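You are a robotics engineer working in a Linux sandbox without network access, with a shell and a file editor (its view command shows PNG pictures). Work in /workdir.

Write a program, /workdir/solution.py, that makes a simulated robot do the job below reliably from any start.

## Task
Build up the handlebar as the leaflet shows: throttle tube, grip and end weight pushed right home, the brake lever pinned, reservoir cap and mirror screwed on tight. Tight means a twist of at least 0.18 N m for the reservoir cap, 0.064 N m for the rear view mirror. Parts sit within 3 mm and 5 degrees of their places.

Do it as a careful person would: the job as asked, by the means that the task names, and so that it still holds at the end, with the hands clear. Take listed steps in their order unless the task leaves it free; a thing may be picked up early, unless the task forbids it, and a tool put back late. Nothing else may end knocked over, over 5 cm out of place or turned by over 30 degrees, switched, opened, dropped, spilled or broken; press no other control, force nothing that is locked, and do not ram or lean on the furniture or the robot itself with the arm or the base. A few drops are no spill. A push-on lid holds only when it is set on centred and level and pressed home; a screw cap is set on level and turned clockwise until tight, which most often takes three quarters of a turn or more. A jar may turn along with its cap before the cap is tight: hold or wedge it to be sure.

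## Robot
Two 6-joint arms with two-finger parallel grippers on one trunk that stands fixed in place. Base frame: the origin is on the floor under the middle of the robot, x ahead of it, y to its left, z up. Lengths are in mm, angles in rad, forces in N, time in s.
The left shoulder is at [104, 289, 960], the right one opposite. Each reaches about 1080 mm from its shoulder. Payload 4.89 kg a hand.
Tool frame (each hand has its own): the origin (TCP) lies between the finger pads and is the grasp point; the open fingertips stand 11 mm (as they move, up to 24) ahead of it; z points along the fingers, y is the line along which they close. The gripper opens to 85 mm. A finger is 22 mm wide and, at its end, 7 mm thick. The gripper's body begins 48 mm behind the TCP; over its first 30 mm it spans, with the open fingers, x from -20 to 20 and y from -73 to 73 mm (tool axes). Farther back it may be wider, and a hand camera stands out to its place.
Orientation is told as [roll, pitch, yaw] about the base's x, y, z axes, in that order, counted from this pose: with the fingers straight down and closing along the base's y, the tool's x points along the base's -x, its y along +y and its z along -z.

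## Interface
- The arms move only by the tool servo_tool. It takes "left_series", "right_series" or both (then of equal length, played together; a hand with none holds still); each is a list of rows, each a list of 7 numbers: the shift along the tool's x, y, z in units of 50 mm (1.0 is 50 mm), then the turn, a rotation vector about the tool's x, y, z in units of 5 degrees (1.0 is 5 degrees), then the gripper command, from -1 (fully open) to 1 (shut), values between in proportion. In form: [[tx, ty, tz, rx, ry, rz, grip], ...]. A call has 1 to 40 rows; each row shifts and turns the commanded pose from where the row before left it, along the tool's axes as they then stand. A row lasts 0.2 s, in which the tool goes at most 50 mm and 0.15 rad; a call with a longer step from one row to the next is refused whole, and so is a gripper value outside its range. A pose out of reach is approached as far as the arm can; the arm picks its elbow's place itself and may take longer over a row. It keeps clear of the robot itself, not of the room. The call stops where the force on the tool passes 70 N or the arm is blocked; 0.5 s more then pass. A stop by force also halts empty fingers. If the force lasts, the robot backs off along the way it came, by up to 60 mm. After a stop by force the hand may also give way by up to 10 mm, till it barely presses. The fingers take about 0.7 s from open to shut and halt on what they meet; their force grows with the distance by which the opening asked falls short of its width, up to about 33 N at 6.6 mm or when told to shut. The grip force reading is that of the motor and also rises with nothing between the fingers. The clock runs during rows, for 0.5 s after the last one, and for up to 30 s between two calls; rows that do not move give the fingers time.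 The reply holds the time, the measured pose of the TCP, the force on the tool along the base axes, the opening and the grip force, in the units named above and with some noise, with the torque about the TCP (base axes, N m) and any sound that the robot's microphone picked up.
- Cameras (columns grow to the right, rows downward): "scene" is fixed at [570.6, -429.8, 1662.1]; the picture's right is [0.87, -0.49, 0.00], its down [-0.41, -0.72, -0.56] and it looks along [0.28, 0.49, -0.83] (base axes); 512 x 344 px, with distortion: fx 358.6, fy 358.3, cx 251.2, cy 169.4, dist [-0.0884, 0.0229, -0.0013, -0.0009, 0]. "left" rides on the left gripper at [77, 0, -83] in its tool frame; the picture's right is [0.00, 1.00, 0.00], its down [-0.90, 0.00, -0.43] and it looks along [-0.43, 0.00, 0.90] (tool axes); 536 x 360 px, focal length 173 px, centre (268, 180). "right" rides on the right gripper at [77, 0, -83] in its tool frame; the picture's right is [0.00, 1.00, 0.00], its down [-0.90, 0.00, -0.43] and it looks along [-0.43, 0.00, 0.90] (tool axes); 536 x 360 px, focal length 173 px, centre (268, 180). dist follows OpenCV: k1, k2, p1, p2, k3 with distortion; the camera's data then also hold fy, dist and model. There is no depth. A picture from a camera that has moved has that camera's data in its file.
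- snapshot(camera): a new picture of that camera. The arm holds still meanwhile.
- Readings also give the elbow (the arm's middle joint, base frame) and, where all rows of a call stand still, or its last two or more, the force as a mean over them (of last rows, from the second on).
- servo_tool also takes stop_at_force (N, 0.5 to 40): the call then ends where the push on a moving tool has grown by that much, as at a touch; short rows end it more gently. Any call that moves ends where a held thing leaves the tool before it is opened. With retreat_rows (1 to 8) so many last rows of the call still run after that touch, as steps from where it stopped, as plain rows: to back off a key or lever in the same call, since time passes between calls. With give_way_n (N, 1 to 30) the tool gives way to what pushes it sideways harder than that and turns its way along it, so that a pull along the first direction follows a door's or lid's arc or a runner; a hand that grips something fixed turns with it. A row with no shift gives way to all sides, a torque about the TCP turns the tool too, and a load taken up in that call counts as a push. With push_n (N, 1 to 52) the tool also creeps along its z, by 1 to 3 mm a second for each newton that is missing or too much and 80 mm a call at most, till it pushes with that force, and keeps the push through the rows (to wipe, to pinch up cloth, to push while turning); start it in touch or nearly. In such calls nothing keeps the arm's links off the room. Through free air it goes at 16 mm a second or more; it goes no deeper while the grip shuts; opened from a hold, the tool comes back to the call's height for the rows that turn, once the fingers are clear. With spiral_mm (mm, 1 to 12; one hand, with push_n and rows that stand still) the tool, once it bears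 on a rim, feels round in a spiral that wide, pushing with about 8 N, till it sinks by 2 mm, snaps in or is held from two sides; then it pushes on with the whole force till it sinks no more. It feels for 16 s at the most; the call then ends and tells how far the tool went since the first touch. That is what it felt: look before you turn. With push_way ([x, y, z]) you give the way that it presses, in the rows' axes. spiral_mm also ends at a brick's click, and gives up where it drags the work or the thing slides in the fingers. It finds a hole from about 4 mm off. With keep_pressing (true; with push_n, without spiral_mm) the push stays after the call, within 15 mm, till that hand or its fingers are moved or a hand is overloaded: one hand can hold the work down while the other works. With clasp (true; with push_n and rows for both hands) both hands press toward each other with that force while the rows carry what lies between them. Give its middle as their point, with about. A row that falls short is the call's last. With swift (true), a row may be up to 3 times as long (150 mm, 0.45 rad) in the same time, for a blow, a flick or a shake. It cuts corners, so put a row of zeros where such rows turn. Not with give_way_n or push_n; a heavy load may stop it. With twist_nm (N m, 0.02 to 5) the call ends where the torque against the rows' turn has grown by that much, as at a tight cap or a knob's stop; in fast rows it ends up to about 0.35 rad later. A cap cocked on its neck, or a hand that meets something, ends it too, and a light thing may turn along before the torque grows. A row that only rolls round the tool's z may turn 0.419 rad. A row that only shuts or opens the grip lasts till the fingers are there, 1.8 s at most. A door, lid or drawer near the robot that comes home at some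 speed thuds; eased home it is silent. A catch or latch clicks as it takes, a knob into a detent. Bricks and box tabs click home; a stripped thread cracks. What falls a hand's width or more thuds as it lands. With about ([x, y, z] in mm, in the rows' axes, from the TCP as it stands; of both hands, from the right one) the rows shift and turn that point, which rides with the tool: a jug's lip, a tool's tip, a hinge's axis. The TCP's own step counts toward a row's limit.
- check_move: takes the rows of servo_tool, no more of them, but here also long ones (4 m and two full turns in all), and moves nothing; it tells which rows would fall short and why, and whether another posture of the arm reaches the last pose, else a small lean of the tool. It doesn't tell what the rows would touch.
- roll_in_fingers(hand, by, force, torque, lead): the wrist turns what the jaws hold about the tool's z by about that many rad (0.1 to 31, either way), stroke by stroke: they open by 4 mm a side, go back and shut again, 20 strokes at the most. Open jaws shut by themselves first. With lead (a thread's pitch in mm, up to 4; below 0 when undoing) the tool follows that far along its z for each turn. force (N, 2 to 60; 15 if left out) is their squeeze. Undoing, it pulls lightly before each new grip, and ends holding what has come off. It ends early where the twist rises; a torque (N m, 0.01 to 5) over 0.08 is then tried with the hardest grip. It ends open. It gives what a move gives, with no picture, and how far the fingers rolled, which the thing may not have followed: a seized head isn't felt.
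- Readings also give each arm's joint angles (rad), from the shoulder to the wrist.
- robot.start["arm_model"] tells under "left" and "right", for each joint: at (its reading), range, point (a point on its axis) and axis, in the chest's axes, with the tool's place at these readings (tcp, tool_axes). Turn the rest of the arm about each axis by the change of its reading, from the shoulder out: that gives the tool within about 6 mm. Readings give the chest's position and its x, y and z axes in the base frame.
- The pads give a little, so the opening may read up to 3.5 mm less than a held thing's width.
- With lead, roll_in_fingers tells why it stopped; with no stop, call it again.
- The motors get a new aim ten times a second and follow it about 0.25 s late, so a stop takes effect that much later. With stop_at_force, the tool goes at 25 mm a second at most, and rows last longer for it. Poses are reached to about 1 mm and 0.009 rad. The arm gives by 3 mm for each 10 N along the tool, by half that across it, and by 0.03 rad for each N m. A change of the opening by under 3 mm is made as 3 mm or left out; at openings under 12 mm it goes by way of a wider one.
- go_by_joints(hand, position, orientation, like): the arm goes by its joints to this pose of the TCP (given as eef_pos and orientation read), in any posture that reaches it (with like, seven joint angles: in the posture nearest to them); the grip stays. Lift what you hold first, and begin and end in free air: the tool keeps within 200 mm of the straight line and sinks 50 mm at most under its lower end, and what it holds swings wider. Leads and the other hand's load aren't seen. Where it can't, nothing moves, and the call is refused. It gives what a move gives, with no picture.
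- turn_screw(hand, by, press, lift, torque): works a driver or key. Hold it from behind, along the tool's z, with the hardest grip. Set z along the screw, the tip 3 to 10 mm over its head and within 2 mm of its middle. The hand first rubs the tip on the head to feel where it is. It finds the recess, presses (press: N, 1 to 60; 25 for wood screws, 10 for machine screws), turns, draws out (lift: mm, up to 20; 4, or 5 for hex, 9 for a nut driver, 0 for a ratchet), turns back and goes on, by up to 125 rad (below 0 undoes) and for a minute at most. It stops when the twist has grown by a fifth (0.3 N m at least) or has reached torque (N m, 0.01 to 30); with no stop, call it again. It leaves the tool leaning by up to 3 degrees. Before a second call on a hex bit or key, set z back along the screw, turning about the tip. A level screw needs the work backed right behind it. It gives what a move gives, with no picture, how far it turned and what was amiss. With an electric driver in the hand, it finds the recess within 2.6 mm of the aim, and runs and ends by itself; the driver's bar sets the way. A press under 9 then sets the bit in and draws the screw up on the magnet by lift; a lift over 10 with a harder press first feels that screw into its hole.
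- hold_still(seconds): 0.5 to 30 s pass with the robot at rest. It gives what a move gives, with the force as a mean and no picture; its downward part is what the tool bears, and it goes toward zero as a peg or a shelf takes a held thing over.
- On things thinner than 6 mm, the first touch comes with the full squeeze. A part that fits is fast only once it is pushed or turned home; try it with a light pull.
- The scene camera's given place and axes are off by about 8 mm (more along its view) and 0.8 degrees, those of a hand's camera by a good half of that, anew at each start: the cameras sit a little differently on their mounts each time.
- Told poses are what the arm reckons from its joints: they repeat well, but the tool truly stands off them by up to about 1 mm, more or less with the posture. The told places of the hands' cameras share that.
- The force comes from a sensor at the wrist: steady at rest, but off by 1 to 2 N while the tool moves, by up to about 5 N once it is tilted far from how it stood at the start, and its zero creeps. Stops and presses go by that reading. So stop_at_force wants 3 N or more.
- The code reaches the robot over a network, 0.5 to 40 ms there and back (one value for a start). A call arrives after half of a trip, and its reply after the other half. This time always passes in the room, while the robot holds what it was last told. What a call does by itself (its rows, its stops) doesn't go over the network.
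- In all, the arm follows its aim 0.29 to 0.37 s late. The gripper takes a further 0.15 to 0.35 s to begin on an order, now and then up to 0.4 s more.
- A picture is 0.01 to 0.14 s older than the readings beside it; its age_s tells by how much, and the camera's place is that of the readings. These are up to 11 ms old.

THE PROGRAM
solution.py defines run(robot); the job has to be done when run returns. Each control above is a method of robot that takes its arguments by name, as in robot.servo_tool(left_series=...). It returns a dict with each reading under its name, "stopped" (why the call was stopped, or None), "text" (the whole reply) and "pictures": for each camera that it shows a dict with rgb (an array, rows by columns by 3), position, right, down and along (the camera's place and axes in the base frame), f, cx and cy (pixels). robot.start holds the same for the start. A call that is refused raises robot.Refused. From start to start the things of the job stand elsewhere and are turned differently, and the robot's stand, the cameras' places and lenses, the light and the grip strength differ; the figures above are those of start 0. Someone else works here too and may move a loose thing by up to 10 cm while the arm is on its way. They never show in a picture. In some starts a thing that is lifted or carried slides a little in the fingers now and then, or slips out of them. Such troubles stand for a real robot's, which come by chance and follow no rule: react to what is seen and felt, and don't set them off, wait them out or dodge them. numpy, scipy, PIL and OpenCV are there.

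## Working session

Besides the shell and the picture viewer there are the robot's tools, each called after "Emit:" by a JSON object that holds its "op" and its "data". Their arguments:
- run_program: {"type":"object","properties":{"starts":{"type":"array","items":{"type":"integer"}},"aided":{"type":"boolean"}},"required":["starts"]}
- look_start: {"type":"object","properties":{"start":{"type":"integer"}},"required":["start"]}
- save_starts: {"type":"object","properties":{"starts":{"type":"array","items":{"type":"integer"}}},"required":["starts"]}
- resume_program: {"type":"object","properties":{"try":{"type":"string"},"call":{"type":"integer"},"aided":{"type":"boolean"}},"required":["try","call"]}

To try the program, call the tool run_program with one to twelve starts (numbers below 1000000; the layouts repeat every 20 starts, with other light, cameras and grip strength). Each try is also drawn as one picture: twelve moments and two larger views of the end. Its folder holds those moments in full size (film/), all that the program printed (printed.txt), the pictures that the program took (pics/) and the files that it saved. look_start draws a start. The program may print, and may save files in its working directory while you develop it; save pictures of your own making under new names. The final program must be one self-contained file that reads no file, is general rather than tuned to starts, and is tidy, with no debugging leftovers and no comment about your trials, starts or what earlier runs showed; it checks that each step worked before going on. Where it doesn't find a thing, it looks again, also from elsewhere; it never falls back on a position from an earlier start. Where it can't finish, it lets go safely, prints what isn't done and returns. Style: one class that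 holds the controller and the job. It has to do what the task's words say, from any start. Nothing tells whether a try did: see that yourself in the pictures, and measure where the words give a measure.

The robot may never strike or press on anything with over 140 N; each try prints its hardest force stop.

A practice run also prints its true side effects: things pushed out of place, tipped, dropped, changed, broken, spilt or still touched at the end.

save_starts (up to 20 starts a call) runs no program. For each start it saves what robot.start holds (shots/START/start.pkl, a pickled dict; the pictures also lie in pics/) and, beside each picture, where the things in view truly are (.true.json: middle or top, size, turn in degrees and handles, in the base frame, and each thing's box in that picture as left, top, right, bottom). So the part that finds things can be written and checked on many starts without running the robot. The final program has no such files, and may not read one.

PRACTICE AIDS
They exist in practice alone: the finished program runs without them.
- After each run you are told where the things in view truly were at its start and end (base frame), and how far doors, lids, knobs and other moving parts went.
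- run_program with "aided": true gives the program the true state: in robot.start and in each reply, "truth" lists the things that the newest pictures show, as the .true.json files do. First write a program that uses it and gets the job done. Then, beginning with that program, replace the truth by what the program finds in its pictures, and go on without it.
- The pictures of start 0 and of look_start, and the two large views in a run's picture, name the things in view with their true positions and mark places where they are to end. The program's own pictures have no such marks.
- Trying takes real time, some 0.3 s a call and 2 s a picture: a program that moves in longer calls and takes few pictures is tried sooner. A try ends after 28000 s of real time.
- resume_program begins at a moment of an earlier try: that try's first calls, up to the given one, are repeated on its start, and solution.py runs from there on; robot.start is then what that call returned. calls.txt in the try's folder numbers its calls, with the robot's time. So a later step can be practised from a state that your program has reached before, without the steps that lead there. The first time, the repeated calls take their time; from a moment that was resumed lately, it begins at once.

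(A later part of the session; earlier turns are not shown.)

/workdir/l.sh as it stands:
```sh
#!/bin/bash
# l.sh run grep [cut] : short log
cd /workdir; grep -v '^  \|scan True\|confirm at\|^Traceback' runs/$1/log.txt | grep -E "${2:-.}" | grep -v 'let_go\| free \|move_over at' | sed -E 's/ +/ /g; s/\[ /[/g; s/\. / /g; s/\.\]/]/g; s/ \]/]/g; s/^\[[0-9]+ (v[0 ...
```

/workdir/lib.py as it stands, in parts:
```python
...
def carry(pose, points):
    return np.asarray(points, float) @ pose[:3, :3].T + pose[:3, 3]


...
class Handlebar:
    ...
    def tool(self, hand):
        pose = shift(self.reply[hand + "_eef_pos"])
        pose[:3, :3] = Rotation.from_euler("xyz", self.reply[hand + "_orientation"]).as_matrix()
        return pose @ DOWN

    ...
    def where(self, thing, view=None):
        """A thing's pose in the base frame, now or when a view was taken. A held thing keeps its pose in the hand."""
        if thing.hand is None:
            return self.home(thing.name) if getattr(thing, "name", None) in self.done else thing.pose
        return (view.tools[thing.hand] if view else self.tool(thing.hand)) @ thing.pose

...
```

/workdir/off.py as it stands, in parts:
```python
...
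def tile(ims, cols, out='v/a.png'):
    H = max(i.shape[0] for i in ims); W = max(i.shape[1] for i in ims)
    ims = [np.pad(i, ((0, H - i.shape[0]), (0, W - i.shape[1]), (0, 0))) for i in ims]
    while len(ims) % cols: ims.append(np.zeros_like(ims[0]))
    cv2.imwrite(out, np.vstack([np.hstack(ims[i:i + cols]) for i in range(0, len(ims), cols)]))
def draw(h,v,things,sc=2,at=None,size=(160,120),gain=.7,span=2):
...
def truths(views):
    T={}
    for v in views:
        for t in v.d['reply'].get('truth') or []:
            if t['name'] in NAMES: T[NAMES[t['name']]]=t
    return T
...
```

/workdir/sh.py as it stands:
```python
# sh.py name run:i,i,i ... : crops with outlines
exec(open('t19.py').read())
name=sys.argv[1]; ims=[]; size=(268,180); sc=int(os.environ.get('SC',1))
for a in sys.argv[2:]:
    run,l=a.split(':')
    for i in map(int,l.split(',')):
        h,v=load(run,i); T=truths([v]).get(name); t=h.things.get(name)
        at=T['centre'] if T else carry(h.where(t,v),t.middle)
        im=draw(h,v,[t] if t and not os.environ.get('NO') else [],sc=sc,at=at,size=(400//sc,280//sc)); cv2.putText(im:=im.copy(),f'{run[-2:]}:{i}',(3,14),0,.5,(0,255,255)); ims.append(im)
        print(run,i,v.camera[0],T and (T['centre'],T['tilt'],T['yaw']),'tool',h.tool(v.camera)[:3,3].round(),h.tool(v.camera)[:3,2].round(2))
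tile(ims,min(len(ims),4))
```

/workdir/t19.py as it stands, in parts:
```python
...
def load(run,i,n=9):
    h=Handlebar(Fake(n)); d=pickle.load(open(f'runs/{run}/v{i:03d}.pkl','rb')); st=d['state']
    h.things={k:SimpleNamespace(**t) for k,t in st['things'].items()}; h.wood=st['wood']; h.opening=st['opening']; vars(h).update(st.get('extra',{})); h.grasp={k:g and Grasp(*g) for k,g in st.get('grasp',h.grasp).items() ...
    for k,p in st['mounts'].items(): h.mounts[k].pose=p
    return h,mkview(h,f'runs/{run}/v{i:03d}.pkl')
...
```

Emit:
{"op": "run_program", "data": {"starts": [25,26,27,28,29,30,32,36,38,39,40,44], "aided": true}}

```text
start 25: the program ran to its end; ended at 753 s after 343 calls; force stops 0; side effects: none; picture: runs/066_start25/film.png
truly, at the start (base frame, mm): throttle tube middle [709.0, -288.0, 782.0], turned -39.0 degrees; rubber grip middle [709.0, 200.0, 786.0], turned -120.0 degrees; bar end weight middle [689.0, -126.0, 776.0], turned -93.0 degrees; brake lever middle [911.0, -265.0, 770.0], turned -90.0 degrees; pivot pin middle [962.0, -107.0, 760.0], turned 85.0 degrees; rubber diaphragm middle [937.0, 175.0, 760.0], turned 76.0 degrees; diaphragm plate middle [714.0, 325.0, 759.0], turned 153.0 degrees; reservoir cap middle [853.0, 209.0, 763.0], turned -169.0 degrees; rear view mirror middle [929.0, 265.0, 835.0], turned -90.0 degrees
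truly, at the end (base frame, mm): rubber grip middle [804.0, -86.0, 833.0], turned 143.0 degrees; bar end weight middle [804.0, -145.0, 833.0], turned 88.0 degrees; brake lever middle [855.0, -50.0, 832.0], turned -91.0 degrees; pivot pin middle [988.0, -128.0, 746.0], turned -127.0 degrees; rubber diaphragm middle [937.0, 175.0, 760.0], turned 76.0 degrees; diaphragm plate middle [714.0, 325.0, 759.0], turned 153.0 degrees; reservoir cap middle [853.0, 209.0, 763.0], turned -169.0 degrees; rear view mirror middle [929.0, 265.0, 835.0], turned -90.0 degrees
Trying anew: dropped for practice.
Trying anew: no hand can take the pin as it lies.
Trying anew: no hand can take the pin as it lies.
Trying anew: no hand can take the pin as it lies.
Trying anew: no hand can take the pin as it lies.
Trying anew: no hand can take the pin as it lies.
Trying anew: no hand can take the pin as it lies.
Stopped: the pin is not in its place. Not done: pin, diaphragm, plate, cap, mirror.

start 26: the program ran to its end; ended at 1258 s after 556 calls; force stops 0; side effects: none; picture: runs/066_start26/film.png
truly, at the start (base frame, mm): throttle tube middle [709.0, -288.0, 782.0], turned -39.0 degrees; rubber grip middle [709.0, 200.0, 786.0], turned -120.0 degrees; bar end weight middle [689.0, -126.0, 776.0], turned -92.0 degrees; brake lever middle [911.0, -265.0, 770.0], turned -90.0 degrees; pivot pin middle [960.0, -124.0, 760.0], turned -147.0 degrees; rubber diaphragm middle [642.0, 260.0, 760.0], turned 79.0 degrees; diaphragm plate middle [843.0, 317.0, 759.0], turned -171.0 degrees; reservoir cap middle [864.0, 249.0, 763.0], turned 152.0 degrees; rear view mirror middle [929.0, 265.0, 835.0], turned -90.0 degrees
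truly, at the end (base frame, mm): rubber grip middle [804.0, -86.0, 833.0], turned -180.0 degrees; bar end weight middle [804.0, -145.0, 833.0], turned 90.0 degrees; brake lever middle [855.0, -50.0, 832.0], turned -90.0 degrees; pivot pin middle [843.0, 20.0, 839.0], turned 179.0 degrees; reservoir cap middle [847.0, 80.0, 871.0], turned 118.0 degrees; rear view mirror middle [803.0, 49.0, 937.0], turned -90.0 degrees
Trying anew: dropped for practice.
Trying anew: dropped for practice.
Trying anew: dropped for practice.

start 27: the program ran to its end; ended at 1213 s after 581 calls; force stops 0; side effects: bar pin on the floor; picture: runs/066_start27/film.png
truly, at the start (base frame, mm): throttle tube middle [709.0, -388.0, 782.0], turned -33.0 degrees; rubber grip middle [709.0, 100.0, 786.0], turned -122.0 degrees; bar end weight middle [689.0, -226.0, 776.0], turned -92.0 degrees; brake lever middle [911.0, -365.0, 770.0], turned -90.0 degrees; pivot pin middle [939.0, -212.0, 760.0], turned -54.0 degrees; rubber diaphragm middle [718.0, 237.0, 755.0], turned -115.0 degrees; diaphragm plate middle [876.0, 195.0, 759.0], turned -170.0 degrees; reservoir cap middle [869.0, 95.0, 763.0], turned -90.0 degrees; rear view mirror middle [929.0, 165.0, 835.0], turned -90.0 degrees
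truly, at the end (base frame, mm): throttle tube middle [804.0, -183.0, 833.0], turned 177.0 degrees; rubber grip middle [804.0, -186.0, 833.0], turned 176.0 degrees; bar end weight middle [804.0, -245.0, 833.0], turned 90.0 degrees; brake lever middle [857.0, -176.0, 797.0], turned -91.0 degrees; rubber diaphragm middle [718.0, 237.0, 755.0], turned -113.0 degrees; diaphragm plate middle [876.0, 195.0, 759.0], turned -170.0 degrees; reservoir cap middle [869.0, 95.0, 763.0], turned -90.0 degrees; rear view mirror middle [929.0, 165.0, 835.0], turned -90.0 degrees
Trying anew: dropped for practice.
Trying anew: the pin is nowhere to be seen.
Trying anew: the pin is nowhere to be seen.
Trying anew: the pin is nowhere to be seen.
Trying anew: dropped for practice.
Trying anew: no hand can take the lever as it lies.
Trying anew: no hand can take the lever as it lies.
Trying anew: no hand can take the lever as it lies.
Trying anew: no hand can take the lever as it lies.
Trying anew: no hand can take the lever as it lies.
Trying anew: no hand can take the lever as it lies.
Trying anew: no hand can take the lever as it lies.
Trying anew: no hand can take the lever as it lies.
Trying anew: no hand can take the lever as it lies.
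Trying anew: no hand can take the lever as it lies.
Trying anew: no hand can take the lever as it lies.
Stopped: the lever is not in its place. Not done: lever, pin, diaphragm, plate, cap, mirror.

start 28: the program ran to its end; ended at 1194 s after 523 calls; force stops 0; side effects: none; picture: runs/066_start28/film.png
truly, at the start (base frame, mm): throttle tube middle [709.0, -287.0, 782.0], turned -40.0 degrees; rubber grip middle [709.0, 201.0, 786.0], turned -119.0 degrees; bar end weight middle [689.0, -126.0, 776.0], turned -93.0 degrees; brake lever middle [911.0, -265.0, 770.0], turned -90.0 degrees; pivot pin middle [976.0, -170.0, 756.0], turned 6.0 degrees; rubber diaphragm middle [823.0, 374.0, 746.0], turned 80.0 degrees; diaphragm plate middle [645.0, 134.0, 759.0], turned -64.0 degrees; reservoir cap middle [850.0, 238.0, 763.0], turned -58.0 degrees; rear view mirror middle [929.0, 265.0, 835.0], turned -90.0 degrees
truly, at the end (base frame, mm): rubber grip middle [804.0, -86.0, 833.0], turned 0.0 degrees; bar end weight middle [804.0, -145.0, 833.0], turned 90.0 degrees; brake lever middle [855.0, -50.0, 832.0], turned -91.0 degrees; pivot pin middle [844.0, 20.0, 839.0], turned 14.0 degrees; reservoir cap middle [848.0, 80.0, 871.0], turned -44.0 degrees; rear view mirror middle [804.0, 49.0, 937.0], turned -90.0 degrees
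Trying anew: dropped for practice.
Trying anew: dropped for practice.
Trying anew: the diaphragm is not in the left hand.

start 29: the program ran to its end; ended at 827 s after 386 calls; force stops 0; side effects: none; picture: runs/066_start29/film.png
truly, at the start (base frame, mm): throttle tube middle [709.0, -288.0, 782.0], turned -39.0 degrees; rubber grip middle [709.0, 200.0, 786.0], turned -119.0 degrees; bar end weight middle [689.0, -126.0, 776.0], turned -93.0 degrees; brake lever middle [911.0, -265.0, 770.0], turned -90.0 degrees; pivot pin middle [974.0, -115.0, 756.0], turned -118.0 degrees; rubber diaphragm middle [777.0, 249.0, 760.0], turned -164.0 degrees; diaphragm plate middle [813.0, 320.0, 759.0], turned 178.0 degrees; reservoir cap middle [869.0, 195.0, 763.0], turned -90.0 degrees; rear view mirror middle [929.0, 265.0, 835.0], turned -90.0 degrees; handlebar middle [819.0, -4.0, 812.0], turned -90.0 degrees
truly, at the end (base frame, mm): rubber grip middle [804.0, -86.0, 833.0], turned 180.0 degrees; bar end weight middle [804.0, -145.0, 833.0], turned 87.0 degrees; brake lever middle [855.0, -50.0, 832.0], turned -90.0 degrees; pivot pin middle [844.0, 20.0, 839.0], turned -129.0 degrees; rubber diaphragm middle [852.0, 139.0, 770.0], turned 118.0 degrees; diaphragm plate middle [813.0, 320.0, 759.0], turned 178.0 degrees; reservoir cap middle [869.0, 195.0, 763.0], turned -90.0 degrees; rear view mirror middle [929.0, 265.0, 835.0], turned -90.0 degrees
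Trying anew: dropped for practice.
Trying anew: the diaphragm is not in the left hand.
Trying anew: no hand can take the diaphragm as it lies.
Trying anew: no hand can take the diaphragm as it lies.
Trying anew: no hand can take the diaphragm as it lies.
Trying anew: no hand can take the diaphragm as it lies.
Trying anew: no hand can take the diaphragm as it lies.
Trying anew: no hand can take the diaphragm as it lies.
Trying anew: no hand can take the diaphragm as it lies.
Trying anew: no hand can take the diaphragm as it lies.
Trying anew: no hand can take the diaphragm as it lies.
Trying anew: no hand can take the diaphragm as it lies.
Trying anew: no hand can take the diaphragm as it lies.
Stopped: the diaphragm is not in its place. Not done: diaphragm, plate, cap, mirror.

start 30: the program ran to its end; ended at 3422 s after 1630 calls; force stops 0; side effects: none; picture: runs/066_start30/film.png
truly, at the start (base frame, mm): throttle tube middle [709.0, -288.0, 782.0], turned -35.0 degrees; rubber grip middle [709.0, 200.0, 786.0], turned -120.0 degrees; bar end weight middle [689.0, -126.0, 776.0], turned -92.0 degrees; brake lever middle [911.0, -265.0, 770.0], turned -90.0 degrees; pivot pin middle [1009.0, -123.0, 746.0], turned 82.0 degrees; rubber diaphragm middle [886.0, 373.0, 746.0], turned 59.0 degrees; diaphragm plate middle [879.0, 256.0, 759.0], turned -79.0 degrees; reservoir cap middle [843.0, 186.0, 763.0], turned -77.0 degrees; rear view mirror middle [929.0, 265.0, 835.0], turned -90.0 degrees; handlebar middle [819.0, -4.0, 812.0], turned -90.0 degrees
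truly, at the end (base frame, mm): rubber grip middle [804.0, -86.0, 833.0], turned 3.0 degrees; bar end weight middle [804.0, -145.0, 833.0], turned 90.0 degrees; brake lever middle [855.0, -50.0, 832.0], turned -91.0 degrees; pivot pin middle [844.0, 20.0, 839.0], turned 23.0 degrees; reservoir cap middle [848.0, 80.0, 871.0], turned -89.0 degrees; rear view mirror middle [891.0, 194.0, 783.0], turned -90.0 degrees
Trying anew: dropped for practice.
Trying anew: dropped for practice.
Trying anew: dropped for practice.
Trying anew: the diaphragm is not in the left hand.
Trying anew: the left hand did not get where it was sent (stopped in row 5 (left hand): the held thing left the tool; the commanded pose is now the measured one).
Trying anew: the mirror is nowhere to be seen.
Trying anew: the mirror is nowhere to be seen.
Trying anew: the mirror is nowhere to be seen.
Trying anew: the mirror is nowhere to be seen.
Trying anew: the mirror is nowhere to be seen.
Trying anew: the mirror is nowhere to be seen.
Trying anew: the mirror is nowhere to be seen.
Trying anew: the mirror is nowhere to be seen.
Trying anew: the mirror is nowhere to be seen.
Trying anew: the mirror is nowhere to be seen.
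Trying anew: the mirror is nowhere to be seen.
Stopped: the mirror is not in its place. Not done: mirror.

start 32: the program ran to its end; ended at 1469 s after 628 calls; force stops 0; side effects: none; picture: runs/066_start32/film.png
truly, at the start (base frame, mm): throttle tube middle [709.0, -288.0, 782.0], turned -33.0 degrees; rubber grip middle [709.0, 200.0, 786.0], turned -122.0 degrees; bar end weight middle [689.0, -126.0, 776.0], turned -92.0 degrees; brake lever middle [911.0, -265.0, 770.0], turned -90.0 degrees; pivot pin middle [950.0, -163.0, 760.0], turned -166.0 degrees; rubber diaphragm middle [785.0, 346.0, 748.0], turned 13.0 degrees; diaphragm plate middle [886.0, 343.0, 748.0], turned 7.0 degrees; reservoir cap middle [869.0, 195.0, 763.0], turned -90.0 degrees; rear view mirror middle [929.0, 265.0, 835.0], turned -90.0 degrees
truly, at the end (base frame, mm): rubber grip middle [804.0, -85.0, 833.0], turned 118.0 degrees; bar end weight middle [804.0, -144.0, 833.0], turned 90.0 degrees; brake lever middle [854.0, -50.0, 832.0], turned -91.0 degrees; pivot pin middle [843.0, 21.0, 839.0], turned 137.0 degrees; reservoir cap middle [848.0, 81.0, 871.0], turned -138.0 degrees; rear view mirror middle [804.0, 50.0, 937.0], turned -90.0 degrees
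Trying anew: dropped for practice.
Trying anew: the fingers closed to 0.0 mm on the pin.
Trying anew: the fingers closed to 0.0 mm on the pin.
Trying anew: dropped for practice.
Trying anew: the diaphragm is not in the left hand.
Trying anew: the diaphragm is not in the left hand.

start 36: the program ran to its end; ended at 1394 s after 623 calls; force stops 0; side effects: none; picture: runs/066_start36/film.png
truly, at the start (base frame, mm): throttle tube middle [709.0, -338.0, 782.0], turned -33.0 degrees; rubber grip middle [709.0, 150.0, 786.0], turned -122.0 degrees; bar end weight middle [689.0, -176.0, 776.0], turned -92.0 degrees; brake lever middle [911.0, -315.0, 770.0], turned -90.0 degrees; pivot pin middle [913.0, -107.0, 760.0], turned 40.0 degrees; rubber diaphragm middle [694.0, 274.0, 760.0], turned 112.0 degrees; diaphragm plate middle [774.0, 293.0, 748.0], turned -168.0 degrees; reservoir cap middle [869.0, 145.0, 763.0], turned -90.0 degrees; rear view mirror middle [929.0, 215.0, 835.0], turned -90.0 degrees; handlebar middle [819.0, -54.0, 812.0], turned -90.0 degrees; handlebar board middle [804.0, -80.0, 761.0], turned -90.0 degrees
truly, at the end (base frame, mm): throttle tube middle [804.0, -132.0, 833.0], turned 151.0 degrees; rubber grip middle [804.0, -135.0, 833.0], turned 60.0 degrees; bar end weight middle [804.0, -195.0, 833.0], turned 90.0 degrees; brake lever middle [855.0, -100.0, 832.0], turned -90.0 degrees; pivot pin middle [844.0, -30.0, 839.0], turned 105.0 degrees; reservoir cap middle [848.0, 30.0, 871.0], turned -115.0 degrees; rear view mirror middle [804.0, -1.0, 937.0], turned -90.0 degrees
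Trying anew: dropped for practice.
Trying anew: dropped for practice.
Trying anew: dropped for practice.

start 38: the program ran to its end; ended at 3144 s after 1461 calls; force stops 0; side effects: none; picture: runs/066_start38/film.png
truly, at the start (base frame, mm): throttle tube middle [709.0, -387.0, 782.0], turned -33.0 degrees; rubber grip middle [709.0, 101.0, 786.0], turned -121.0 degrees; bar end weight middle [689.0, -226.0, 776.0], turned -92.0 degrees; brake lever middle [911.0, -365.0, 770.0], turned -90.0 degrees; pivot pin middle [913.0, -178.0, 760.0], turned -59.0 degrees; rubber diaphragm middle [945.0, 71.0, 760.0], turned 172.0 degrees; diaphragm plate middle [631.0, 153.0, 753.0], turned -163.0 degrees; reservoir cap middle [869.0, 95.0, 763.0], turned -90.0 degrees; rear view mirror middle [929.0, 165.0, 835.0], turned -90.0 degrees
truly, at the end (base frame, mm): rubber grip middle [804.0, -185.0, 833.0], turned 180.0 degrees; bar end weight middle [804.0, -244.0, 833.0], turned 90.0 degrees; brake lever middle [855.0, -150.0, 832.0], turned -90.0 degrees; pivot pin middle [844.0, -80.0, 839.0], turned -146.0 degrees; reservoir cap middle [848.0, -20.0, 871.0], turned -110.0 degrees; rear view mirror middle [850.0, 528.0, 773.0], turned -95.0 degrees
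Trying anew: dropped for practice.
Trying anew: the tube is not in the right hand.
Trying anew: dropped for practice.
Trying anew: dropped for practice.
Trying anew: the mirror is nowhere to be seen.
Trying anew: the mirror is nowhere to be seen.
Trying anew: the mirror is nowhere to be seen.
Trying anew: the mirror is nowhere to be seen.
Trying anew: no hand can take the mirror as it lies.
Trying anew: no hand can take the mirror as it lies.
Trying anew: no hand can take the mirror as it lies.
Trying anew: the mirror is nowhere to be seen.
Trying anew: the mirror is nowhere to be seen.
Trying anew: the mirror is nowhere to be seen.
Trying anew: the mirror is nowhere to be seen.
Stopped: the mirror is not in its place. Not done: mirror.

start 39: the program ran to its end; ended at 1360 s after 590 calls; force stops 0; side effects: none; picture: runs/066_start39/film.png
truly, at the start (base frame, mm): throttle tube middle [709.0, -388.0, 782.0], turned -40.0 degrees; rubber grip middle [709.0, 100.0, 786.0], turned -120.0 degrees; bar end weight middle [689.0, -226.0, 776.0], turned -93.0 degrees; brake lever middle [911.0, -365.0, 770.0], turned -90.0 degrees; pivot pin middle [921.0, -174.0, 760.0], turned -30.0 degrees; rubber diaphragm middle [644.0, 53.0, 760.0], turned -52.0 degrees; diaphragm plate middle [865.0, 219.0, 759.0], turned -20.0 degrees; reservoir cap middle [872.0, 114.0, 763.0], turned 12.0 degrees; rear view mirror middle [929.0, 165.0, 835.0], turned -90.0 degrees; handlebar middle [819.0, -104.0, 812.0], turned -90.0 degrees
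truly, at the end (base frame, mm): rubber grip middle [805.0, -185.0, 833.0], turned 180.0 degrees; bar end weight middle [804.0, -244.0, 833.0], turned 90.0 degrees; brake lever middle [856.0, -150.0, 832.0], turned -90.0 degrees; pivot pin middle [845.0, -80.0, 839.0], turned -167.0 degrees; reservoir cap middle [849.0, -20.0, 871.0], turned -10.0 degrees; rear view mirror middle [805.0, -51.0, 937.0], turned -90.0 degrees
Trying anew: the tube is not in the right hand.
Trying anew: dropped for practice.
Trying anew: the right hand did not get where it was sent (stopped in row 9 (right hand): the held thing left the tool; the commanded pose is now the measured one).
Trying anew: dropped for practice.
Trying anew: dropped for practice.

start 40: the program ran to its end; ended at 1163 s after 494 calls; force stops 0; side effects: none; picture: runs/066_start40/film.png
truly, at the start (base frame, mm): throttle tube middle [709.0, -187.0, 782.0], turned -39.0 degrees; rubber grip middle [709.0, 301.0, 786.0], turned -119.0 degrees; bar end weight middle [689.0, -26.0, 776.0], turned -93.0 degrees; brake lever middle [911.0, -165.0, 770.0], turned -90.0 degrees; pivot pin middle [974.0, 21.0, 756.0], turned 57.0 degrees; rubber diaphragm middle [915.0, 468.0, 746.0], turned -140.0 degrees; diaphragm plate middle [793.0, 416.0, 759.0], turned -26.0 degrees; reservoir cap middle [835.0, 324.0, 763.0], turned -99.0 degrees; rear view mirror middle [929.0, 365.0, 835.0], turned -90.0 degrees; handlebar middle [819.0, 96.0, 812.0], turned -90.0 degrees
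truly, at the end (base frame, mm): rubber grip middle [804.0, 15.0, 833.0], turned 61.0 degrees; bar end weight middle [804.0, -44.0, 834.0], turned 7.0 degrees; brake lever middle [855.0, 51.0, 832.0], turned -90.0 degrees; pivot pin middle [844.0, 121.0, 839.0], turned 45.0 degrees; reservoir cap middle [848.0, 180.0, 871.0], turned -122.0 degrees; rear view mirror middle [804.0, 149.0, 937.0], turned -90.0 degrees
Trying anew: dropped for practice.
Trying anew: dropped for practice.
Trying anew: dropped for practice.

start 44: the program ran to its end; ended at 1390 s after 594 calls; force stops 0; side effects: none; picture: runs/066_start44/film.png
truly, at the start (base frame, mm): throttle tube middle [709.0, -288.0, 782.0], turned -34.0 degrees; rubber grip middle [709.0, 200.0, 786.0], turned -122.0 degrees; bar end weight middle [689.0, -126.0, 776.0], turned -92.0 degrees; brake lever middle [911.0, -265.0, 770.0], turned -90.0 degrees; pivot pin middle [957.0, -104.0, 760.0], turned 149.0 degrees; rubber diaphragm middle [632.0, 263.0, 755.0], turned -83.0 degrees; diaphragm plate middle [765.0, 299.0, 759.0], turned 94.0 degrees; reservoir cap middle [867.0, 219.0, 763.0], turned 4.0 degrees; rear view mirror middle [929.0, 265.0, 835.0], turned -90.0 degrees; handlebar board middle [804.0, -30.0, 761.0], turned -90.0 degrees; handlebar middle [819.0, -4.0, 812.0], turned -90.0 degrees
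truly, at the end (base frame, mm): rubber grip middle [804.0, -86.0, 833.0], turned 139.0 degrees; bar end weight middle [804.0, -145.0, 833.0], turned 90.0 degrees; brake lever middle [855.0, -50.0, 832.0], turned -90.0 degrees; pivot pin middle [844.0, 20.0, 839.0], turned -137.0 degrees; reservoir cap middle [848.0, 80.0, 871.0], turned -16.0 degrees; rear view mirror middle [804.0, 49.0, 937.0], turned -90.0 degrees
Trying anew: dropped for practice.
Trying anew: dropped for practice.
Trying anew: the diaphragm is not in the left hand.
Trying anew: dropped for practice.
```

```bash
cd /workdir; for s in 25 26 27 28 29 30 32 36 38 39 40 44; do echo "== $s $(head -1 runs/066_start$s/log.txt) $(stat -c %y $(ls runs/066_start$s/v*.pkl | tail -1) | cut -c12-16)"; ./l.sh 066_start$s 'FAILED|STOP|MISS|feed False|seat_lever False|press' 140 | grep -v 'left the tool\|nowhere\|no hand can' | head -8; done
```

```text
== 25 DROPS weight mirror diaphragm 05:42
[289] MISS right [-1 -0.1 -2.9] 17
[309] MISS right [-1.8 2.7 0.4] 17
== 26 DROPS grip weight lever 05:56
[125] MISS left [-2.8 -0.8 1.9] 17
[262] MISS right [1.1 0.2 3.6] 15
[327] MISS right [-2.8 0.8 -2.4] 16
[555] MISS left [-1.5 -0.5 -2.6] 14
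== 27 DROPS cap pin lever 05:51
v65 pin move_over FAILED dropped for practice at [-169 120.1 115.1] tilt 88 s.73/38 r w0.0 F[0 -0.2 -0.1]
[304] MISS right [2.4 0.1 -1.9] 10
[514] MISS right [-2.4 2.2 -1.5] 17
[522] MISS left [1.4 2.7 -3.1] 17
[531] MISS left [1.5 -0.3 4.2] 24
[538] MISS left [-2.1 -2.4 -3] 18
== 28 DROPS grip lever diaphragm 05:55
v111 diaphragm hold FAILED the diaphragm is not in the left hand at [24.8 306.4 153.1] tilt 2 s.31/49 l w10.8 F[0.3 0.1 0.2] ERR [-2 0.6 144
== 29 DROPS grip plate diaphragm 05:43
v99 diaphragm hold FAILED the diaphragm is not in the left hand off [-10.7 21.2 39.6] 2.0 s.28/48 l w10.9 F[-0.5 -0.3 -0.3] ERR [-15.7 -38.8
[356] MISS left [-2.1 -1.4 -1.7] 14
== 30 DROPS pin grip lever 06:37
[119] MISS left [-2.7 -1.5 -0.2] 17
v71 pin move_over FAILED dropped for practice off [106.9 -116 44.2] 83.9 s.73/34 r w0.0 F[-0.2 0.4 0.6]
[200] MISS right [-2.2 2.4 -2.1] 16
v127 diaphragm feed False off [2.4 0.7 8.9] 0.8 s.46/65,.56/31 l w10.4 F[-1.7 -0.7 2]
v129 diaphragm hold FAILED the diaphragm is not in the left hand off [-3.3 -2.8 6.5] 9.4 s.57/38,.25/35 ERR [-2.7 -2.3 6.6] tilt 0
v129 diaphragm line_up FAILED the diaphragm is not in the left hand off [-3.3 -2.8 6.5] 9.4 s.57/38,.25/35 ERR [-2.7 -2.3 6.6] tilt 0
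[613] MISS right [0.3 -2.5 -2.6] 17
[720] MISS right [2.2 -3.1 -0.2] 16
== 32 DROPS lever tube diaphragm 06:01
[201] MISS right [0.7 -0.9 3.8] 2
v75 pin take FAILED the fingers closed to 0.0 mm on the pin at [148.5 -133.8 7.7] tilt 91 s.71/44,.69/46,.49/44,.67/37,.67/48,.60/47
v75 pin move_over FAILED the fingers closed to 0.0 mm on the pin at [148.5 -133.8 7.7] tilt 91 s.71/44,.69/46,.49/44,.67/37,.67/48,.60/47
[203] MISS right [-0.9 1.8 -3.6] 6
[206] MISS right [-2.6 1.1 -1.9] 16
[220] MISS right [0.6 -0.8 4.5] 2
v81 pin take FAILED the fingers closed to 0.0 mm on the pin at [144.5 -133.8 7.4] tilt 91 s.69/46,.61/45,.51/45,.64/37,.68/48,.58/49
v81 pin move_over FAILED the fingers closed to 0.0 mm on the pin at [144.5 -133.8 7.4] tilt 91 s.69/46,.61/45,.51/45,.64/37,.68/48,.58/49
== 36 DROPS cap lever grip 05:59
[49] MISS left [-3.4 -0.4 0.8] 18
[77] MISS right [-2 2.6 2.9] 16
v71 weight feed False off [1.3 -1.3 31.7] 0.1 s.55/124,.69/72 r w29.7 F[0.3 -0.4 -0.5]
== 38 DROPS grip mirror tube 06:31
v29 tube hold FAILED the tube is not in the right hand off [-22.9 17 156.3] 2.5 s.67/128,.71/133,.68/114,.71/143,.65/174,.62/166 r w0.0 F[-0
[417] MISS right [0.3 1.4 3.2] 15
[483] MISS right [2.1 -2.5 0.3] 16
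[661] MISS right [1.2 -0.9 2.6] 15
[736] MISS right [-1.1 2.4 -3] 16
[754] MISS left [-3.9 -0.7 0.2] 12
[819] MISS right [-0.2 2.6 1.6] 15
[854] MISS right [1.1 -3.3 -1.1] 17
== 39 DROPS tube plate pin 05:58
v19 tube hold FAILED the tube is not in the right hand at [-95.6 -257.8 68.4] tilt 90 s.73/128,.72/138,.69/115,.68/145,.66/177,.67/178 r w0.
v95 pin move_over FAILED dropped for practice at [-115.2 123.7 95] tilt 90 s.72/31 r w0.0 F[0.2 -0.4 0.4]
[347] MISS right [-2.8 0.2 -1] 16
[398] MISS left [2.5 2.7 -1] 15
[459] MISS right [-2.6 0.9 -2.2] 13
== 40 DROPS tube plate cap 05:52
[97] MISS right [-2.6 2.3 0.7] 21
[113] MISS right [2.5 -1.6 -2.2] 19
== 44 DROPS mirror pin tube 05:59
v71 pin move_over FAILED dropped for practice off [55.1 -125.4 59.7] 111.4 s.76/37 r w0.0 F[-0.9 0.3 0.2]
v115 diaphragm hold FAILED the diaphragm is not in the left hand at [-180.7 293.4 46.8] tilt 41 s.30/32 l w10.4 F[0 -0.4 0.6] ERR [-9.6 -0.6
```

```bash
cd /workdir && cat > t42.py <<'EOF'
# t42.py name run:i,i.. : like sh.py, wide crops
EOF
./l.sh 066_start25 ' pin ' 130 | head -24; echo; ./l.sh 066_start27 ' pin | lever ' 130 | grep -v 'scan False' | head -24; echo; ./l.sh 066_start29 ' diaph' 130 | head -12
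```

```text
v70 pin locate at [183.7 -97.7 -7.9] tilt 76 s.78/35,.70/48,.70/49 ERR [0.2 -0.1 0.5] tilt 80
v70 pin move_over False at [183.7 -97.7 -7.9] tilt 76 s.78/35,.70/48,.70/49 ERR [0.2 -0.1 0.5] tilt 80
v85 pin locate at [184.7 -97.2 -9.3] tilt 75 s.72/26,.64/34,.46/34 ERR [1.2 0.4 -0.8] tilt 80
v85 pin move_over False at [184.7 -97.2 -9.3] tilt 75 s.72/26,.64/34,.46/34 ERR [1.2 0.4 -0.8] tilt 80
v85 pin hand_over FAILED no hand can take the pin as it lies at [184.7 -97.2 -9.3] tilt 75 s.72/26,.64/34,.46/34 ERR [1.2 0.4 -0.8
v88 pin locate at [184.8 -97.5 -9.1] tilt 77 s.79/26,.63/34,.40/33 ERR [1.3 0 -0.7] tilt 80
v94 lever hand_over FAILED no hand can take the pin as it lies off [0 0 0] 0.0 s.61/138,.66/156,.66/144 ERR [-0.3 0.2 2.6] tilt 2
v103 lever hand_over FAILED no hand can take the pin as it lies off [0 0 0] 0.0 s.62/138,.63/151,.65/150 ERR [-0.5 0.5 2.7] tilt 2
v112 lever hand_over FAILED no hand can take the pin as it lies off [0 0 0] 0.0 s.64/137,.65/151,.64/151 ERR [-0.3 0.1 2.7] tilt 2
v121 lever hand_over FAILED no hand can take the pin as it lies off [-0 0 0] 0.0 s.63/139,.65/151,.62/149 ERR [-0.4 0.4 2.9] tilt 
v130 lever hand_over FAILED no hand can take the pin as it lies off [0 0 0] 0.0 s.63/138,.64/154,.65/149 ERR [-0.5 -0 2.9] tilt 2
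== pin cpu 108

DROPS cap pin lever
v61 pin locate at [134.1 -78.9 5.5] tilt 88 s.58/46,.68/47,.64/46 ERR [-0 0.7 -1.3] tilt 90
v64 pin take at [134.3 -78.9 6.1] tilt 87 s.54/49,.69/46,.62/42,.80/35,.71/42,.63/44 r w12.8 F[0.3 0.4 0]
v65 pin hold off [107.5 -121.6 -22.7] 87.2 s.73/38 r w12.8 F[0.2 0.2 -1] ERR [0.2 1.8 0.8] tilt 90
v65 pin DROP at [-169 120.2 115] tilt 88 s.73/38 r w12.8 F[0.1 0 -0.5]
v65 pin move_over FAILED dropped for practice at [-169 120.1 115.1] tilt 88 s.73/38 r w0.0 F[0 -0.2 -0.1]
v88 pin locate FAILED the pin is nowhere to be seen
v88 pin free
v88 pin free
v112 pin locate FAILED the pin is nowhere to be seen
v112 pin free
v112 pin free
v136 pin locate FAILED the pin is nowhere to be seen
v136 pin free
v136 pin free
v139 lever locate at [108 -234 14.5] tilt 0 s.65/164,.54/173,.61/152 ERR [0.9 0.6 -1.3] tilt 0
v142 lever take at [107.4 -235.6 16.2] tilt 0 s.59/167,.51/171,.61/160,.71/185,.71/198,.69/195 r w10.8 F[0 0.2 0]
v143 lever hold at [107.3 -236.8 56.1] tilt 0 s.60/134 r w10.8 F[-0.4 0.4 -1.1] ERR [0.2 -2.2 0.4] tilt 0
v143 lever DROP off [1.7 -29.5 11.1] 0.2 s.60/134 r w10.8 F[0.2 0.2 -1.3]
v149 lever locate at [235.8 23.8 -13.6] tilt 53 s.40/127,.73/88,.24/36 ERR [182.7 69.4 -56.4] tilt 28
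v149 lever move_over False at [235.8 23.8 -13.6] tilt 53 s.40/127,.73/88,.24/36 ERR [182.7 69.4 -56.4] tilt 28
v149 lever hand_over FAILED no hand can take the lever as it lies at [235.8 23.8 -13.6] tilt 53 s.40/127,.73/88,.24/36 ERR [182.7 
v168 lever locate at [233 7.8 -11.9] tilt 47 s.48/151,.49/131,.46/129 ERR [179.8 53.4 -54.7] tilt 28
v168 lever move_over False at [233 7.8 -11.9] tilt 47 s.48/151,.49/131,.46/129 ERR [179.8 53.4 -54.7] tilt 28

DROPS grip plate diaphragm
v94 diaphragm locate at [-27.1 279.4 6.2] tilt 0 s.65/73,.78/71,.65/71 ERR [0.1 -0.1 -0.3] tilt 0
v97 diaphragm take at [-27.2 279.1 6.2] tilt 0 s.65/73,.76/71,.65/69,.72/69,.57/76,.52/67 l w11.2 F[-0.3 -0.2 2]
v98 diaphragm hold at [-26.7 279.2 46.3] tilt 0 s.58/68 l w11.2 F[-0.3 -0.7 -0.3] ERR [0.4 0.7 -0.2] tilt 1
v98 diaphragm DROP off [-9 21.1 26.7] 0.3 s.58/68 l w11.2 F[-0.3 -0.3 -0.6]
v99 diaphragm hold FAILED the diaphragm is not in the left hand off [-10.7 21.2 39.6] 2.0 s.28/48 l w10.9 F[-0.5 -0.3 -0.3] ERR [-
v99 diaphragm push True at [-115.1 20.7 16.4] tilt 0 s.28/48 l w10.9 F[-0.7 0.2 1.2]
v109 diaphragm locate at [47.1 170.2 16.4] tilt 180 s.70/66,.68/95,.70/66 ERR [-0.7 0.7 -0.1] tilt 180
v109 diaphragm move_over False at [47.1 170.2 16.4] tilt 180 s.70/66,.68/95,.70/66 ERR [-0.7 0.7 -0.1] tilt 180
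v109 diaphragm hand_over FAILED no hand can take the diaphragm as it lies at [47.1 170.2 16.4] tilt 180 s.70/66,.68/95,.70/66 ERR 
v112 diaphragm locate at [47.2 170 16.3] tilt 180 s.69/65,.71/93,.71/66 ERR [-0.7 0.5 -0.2] tilt 180
v112 diaphragm move_over False at [47.2 170 16.3] tilt 180 s.69/65,.71/93,.71/66 ERR [-0.7 0.5 -0.2] tilt 180
```

```bash
cd /workdir && cat > t43.py <<'EOF'
# t43.py name run:i ... : crops at the last true place of a part
exec(open('t19.py').read())
ims=[]
for a in sys.argv[1:]:
    name,run,l=a.split(':')
    for i in map(int,l.split(',')):
        h,v=load(run,i); T=truths([v]).get(name); t=h.things.get(name)
        at=T['centre'] if T else carry(h.where(t,v),t.middle) if t else h.tool(v.camera)[:3,3]; sc=int(os.environ.get('SC',1))
        im=draw(h,v,[t] if t and os.environ.get('OL') else [],sc=sc,at=at,size=(400//sc,280//sc)); cv2.putText(im:=im.copy(),f'{run[-2:]}:{i}',(3,14),0,.5,(0,255,255)); ims.append(im)
        print(run,i,v.camera[0],T and (T['centre'],T['tilt'],T['yaw']))
tile(ims,min(len(ims),4))
EOF
./l.sh 066_start30 'mirror' 130 | head -14; grep -m12 'mirror scan' runs/066_start30/log.txt | cut -c1-120; ./l.sh 066_start38 'mirror' 130 | head -14;  grep -m12 'mirror scan' runs/066_start38/log.txt | cut -c1-120
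```

```text
v165 mirror locate at [124.7 294.8 81.9] tilt 0 s.54/147,.54/121,.58/124 ERR [-0.1 -0.6 0.1] tilt 0
v168 mirror take at [125.1 294.9 82.1] tilt 1 s.51/146,.53/121,.59/123,.79/114,.71/144,.74/143 l w16.0 F[-0.2 -0.2 1.5]
v169 mirror hold at [124.6 295.1 122.4] tilt 1 s.72/103 l w16.0 F[-0.5 -0.2 -1.2] ERR [-0.2 -0.3 -0.4] tilt 0
v210 mirror locate FAILED the mirror is nowhere to be seen
v210 mirror free
v210 mirror free
v214 mirror scan False
v252 mirror locate FAILED the mirror is nowhere to be seen
v252 mirror free
v252 mirror free
v256 mirror scan False
v294 mirror locate FAILED the mirror is nowhere to be seen
v294 mirror free
v294 mirror free
[501 v176 1048s] mirror scan True at [ 307.1 -179.6   83. ] tilt 3 s.00/0,.18/9,.00/0,.33/33
[517 v181 1083s] mirror scan True at [100.  220.3   3.8] tilt 84 s.44/59,.08/21
[535 v188 1124s] mirror scan True at [-207.4  477.3   -2.7] tilt 92 s.18/61,.14/97,.02/22,.00/0
[552 v195 1156s] mirror scan True at [ 282.6 -182.6   81. ] tilt 6 s.00/0,.06/16,.72/1,.45/49
[566 v200 1187s] mirror scan True at [-208.6 -407.5   -6.8] tilt 88 s.10/2,.25/74
[585 v207 1222s] mirror scan True at [-207.8  152.6   11.5] tilt 96 s.16/99,.14/86,.15/89,.19/31
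[602 v214 1257s] mirror scan False
[612 v218 1276s] mirror scan True at [ 298.9 -184.6   82.2] tilt 3 s.00/0,.08/11,.00/0,.47/37
[626 v223 1311s] mirror scan True off [-0.1  0.2  6.3] 0.1 s.11/92,.17/65
[643 v230 1344s] mirror scan True at [-212.7   65.1   80.4] tilt 2 s.34/76,.15/50,.34/73,.12/31
[659 v237 1376s] mirror scan True at [ 276.1 -179.6   82.1] tilt 2 s.00/0,.06/18,.64/3,.34/29
[672 v242 1410s] mirror scan True at [ 98.3 221.5   6.2] tilt 87 s.45/67,.08/20
DROPS grip mirror tube
v174 mirror locate at [125 295.6 81.4] tilt 0 s.57/150,.56/121,.59/125 ERR [0.1 0.5 0.9] tilt 0
v177 mirror take at [125.1 295.7 81.5] tilt 0 s.57/150,.54/121,.58/125,.72/129,.61/164,.58/182 l w16.0 F[0.1 0.2 0.9]
v178 mirror hold at [125.4 296 121.8] tilt 1 s.53/142 l w16.0 F[0.2 0.1 -1.7] ERR [0.6 -0.2 0.3] tilt 0
v178 mirror DROP at [42.7 257.3 206.4] tilt 1 s.53/142 l w16.0 F[0.9 -0.3 -1.5]
v217 mirror locate FAILED the mirror is nowhere to be seen
v217 mirror free
v217 mirror free
v260 mirror locate FAILED the mirror is nowhere to be seen
v260 mirror free
v260 mirror free
v301 mirror locate FAILED the mirror is nowhere to be seen
v301 mirror free
v301 mirror free
[524 v185 1132s] mirror scan True at [ 301.1 -157.6   84. ] tilt 2 s.08/4,.20/9,.00/0,.34/45
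[538 v190 1173s] mirror scan True at [ -64.9 -635.1    7.3] tilt 91 s.00/0,.27/40
[556 v197 1210s] mirror scan True at [ 308.  -160.6    5.2] tilt 86 s.02/11,.03/7,.03/15,.36/36
[576 v204 1250s] mirror scan True at [ 279.5 -155.1   80.8] tilt 5 s.02/7,.03/14,.00/0,.32/35
[600 v214 1301s] mirror scan True at [-209.7 -105.     6.5] tilt 89 s.19/78,.05/8,.16/97,.10/89
[619 v221 1337s] mirror scan True at [ 318.6 -150.1    3. ] tilt 81 s.02/9,.04/4,.01/9,.38/26
[637 v228 1372s] mirror scan True at [ 301.8 -159.    84.3] tilt 2 s.07/5,.12/9,.00/0,.36/46
[660 v238 1430s] mirror scan True at [ 243.9 -155.4   80.6] tilt 2 s.09/33,.01/8,.26/9,.35/36
[679 v245 1466s] mirror scan True at [ 303.5 -160.6   84.2] tilt 3 s.30/6,.12/10,.00/0,.36/48
[692 v250 1501s] mirror scan True at [-198.4 -206.    82.4] tilt 4 s.01/1,.29/74
[710 v257 1534s] mirror scan True at [ 300.4 -151.2    7.1] tilt 91 s.04/13,.03/7,.05/16,.38/32
[729 v264 1579s] mirror scan True at [ 315.3 -150.3    4. ] tilt 84 s.02/9,.02/5,.04/12,.36/29
```

```bash
cd /workdir && timeout 200 python3 t43.py mirror:066_start30:173,174,182,183 mirror:066_start38:182,183,184,186 lever:066_start27:144,145,146,169 diaphragm:066_start29:107,108 pin:066_start25:68,69
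```

```text
066_start30 173 l ([891.0, 194.0, 783.0], 68, -90.0)
066_start30 174 l ([891.0, 194.0, 783.0], 68, -90.0)
066_start30 182 l ([891.0, 194.0, 783.0], 68, -90.0)
066_start30 183 l ([891.0, 194.0, 783.0], 68, -90.0)
066_start38 182 l ([850.0, 528.0, 773.0], 73, -95.0)
066_start38 183 l ([850.0, 528.0, 773.0], 73, -95.0)
066_start38 184 r ([850.0, 528.0, 773.0], 73, -95.0)
066_start38 186 r ([850.0, 528.0, 773.0], 73, -95.0)
066_start27 144 r ([857.0, -176.0, 797.0], 28, -91.0)
066_start27 145 r ([857.0, -176.0, 797.0], 28, -91.0)
066_start27 146 r ([857.0, -176.0, 797.0], 28, -91.0)
066_start27 169 r ([857.0, -176.0, 797.0], 28, -91.0)
066_start29 107 l ([852.0, 139.0, 770.0], 180, 118.0)
066_start29 108 l ([852.0, 139.0, 770.0], 180, 118.0)
066_start25 68 r ([988.0, -128.0, 746.0], 80, -127.0)
066_start25 69 r ([988.0, -128.0, 746.0], 80, -127.0)
```

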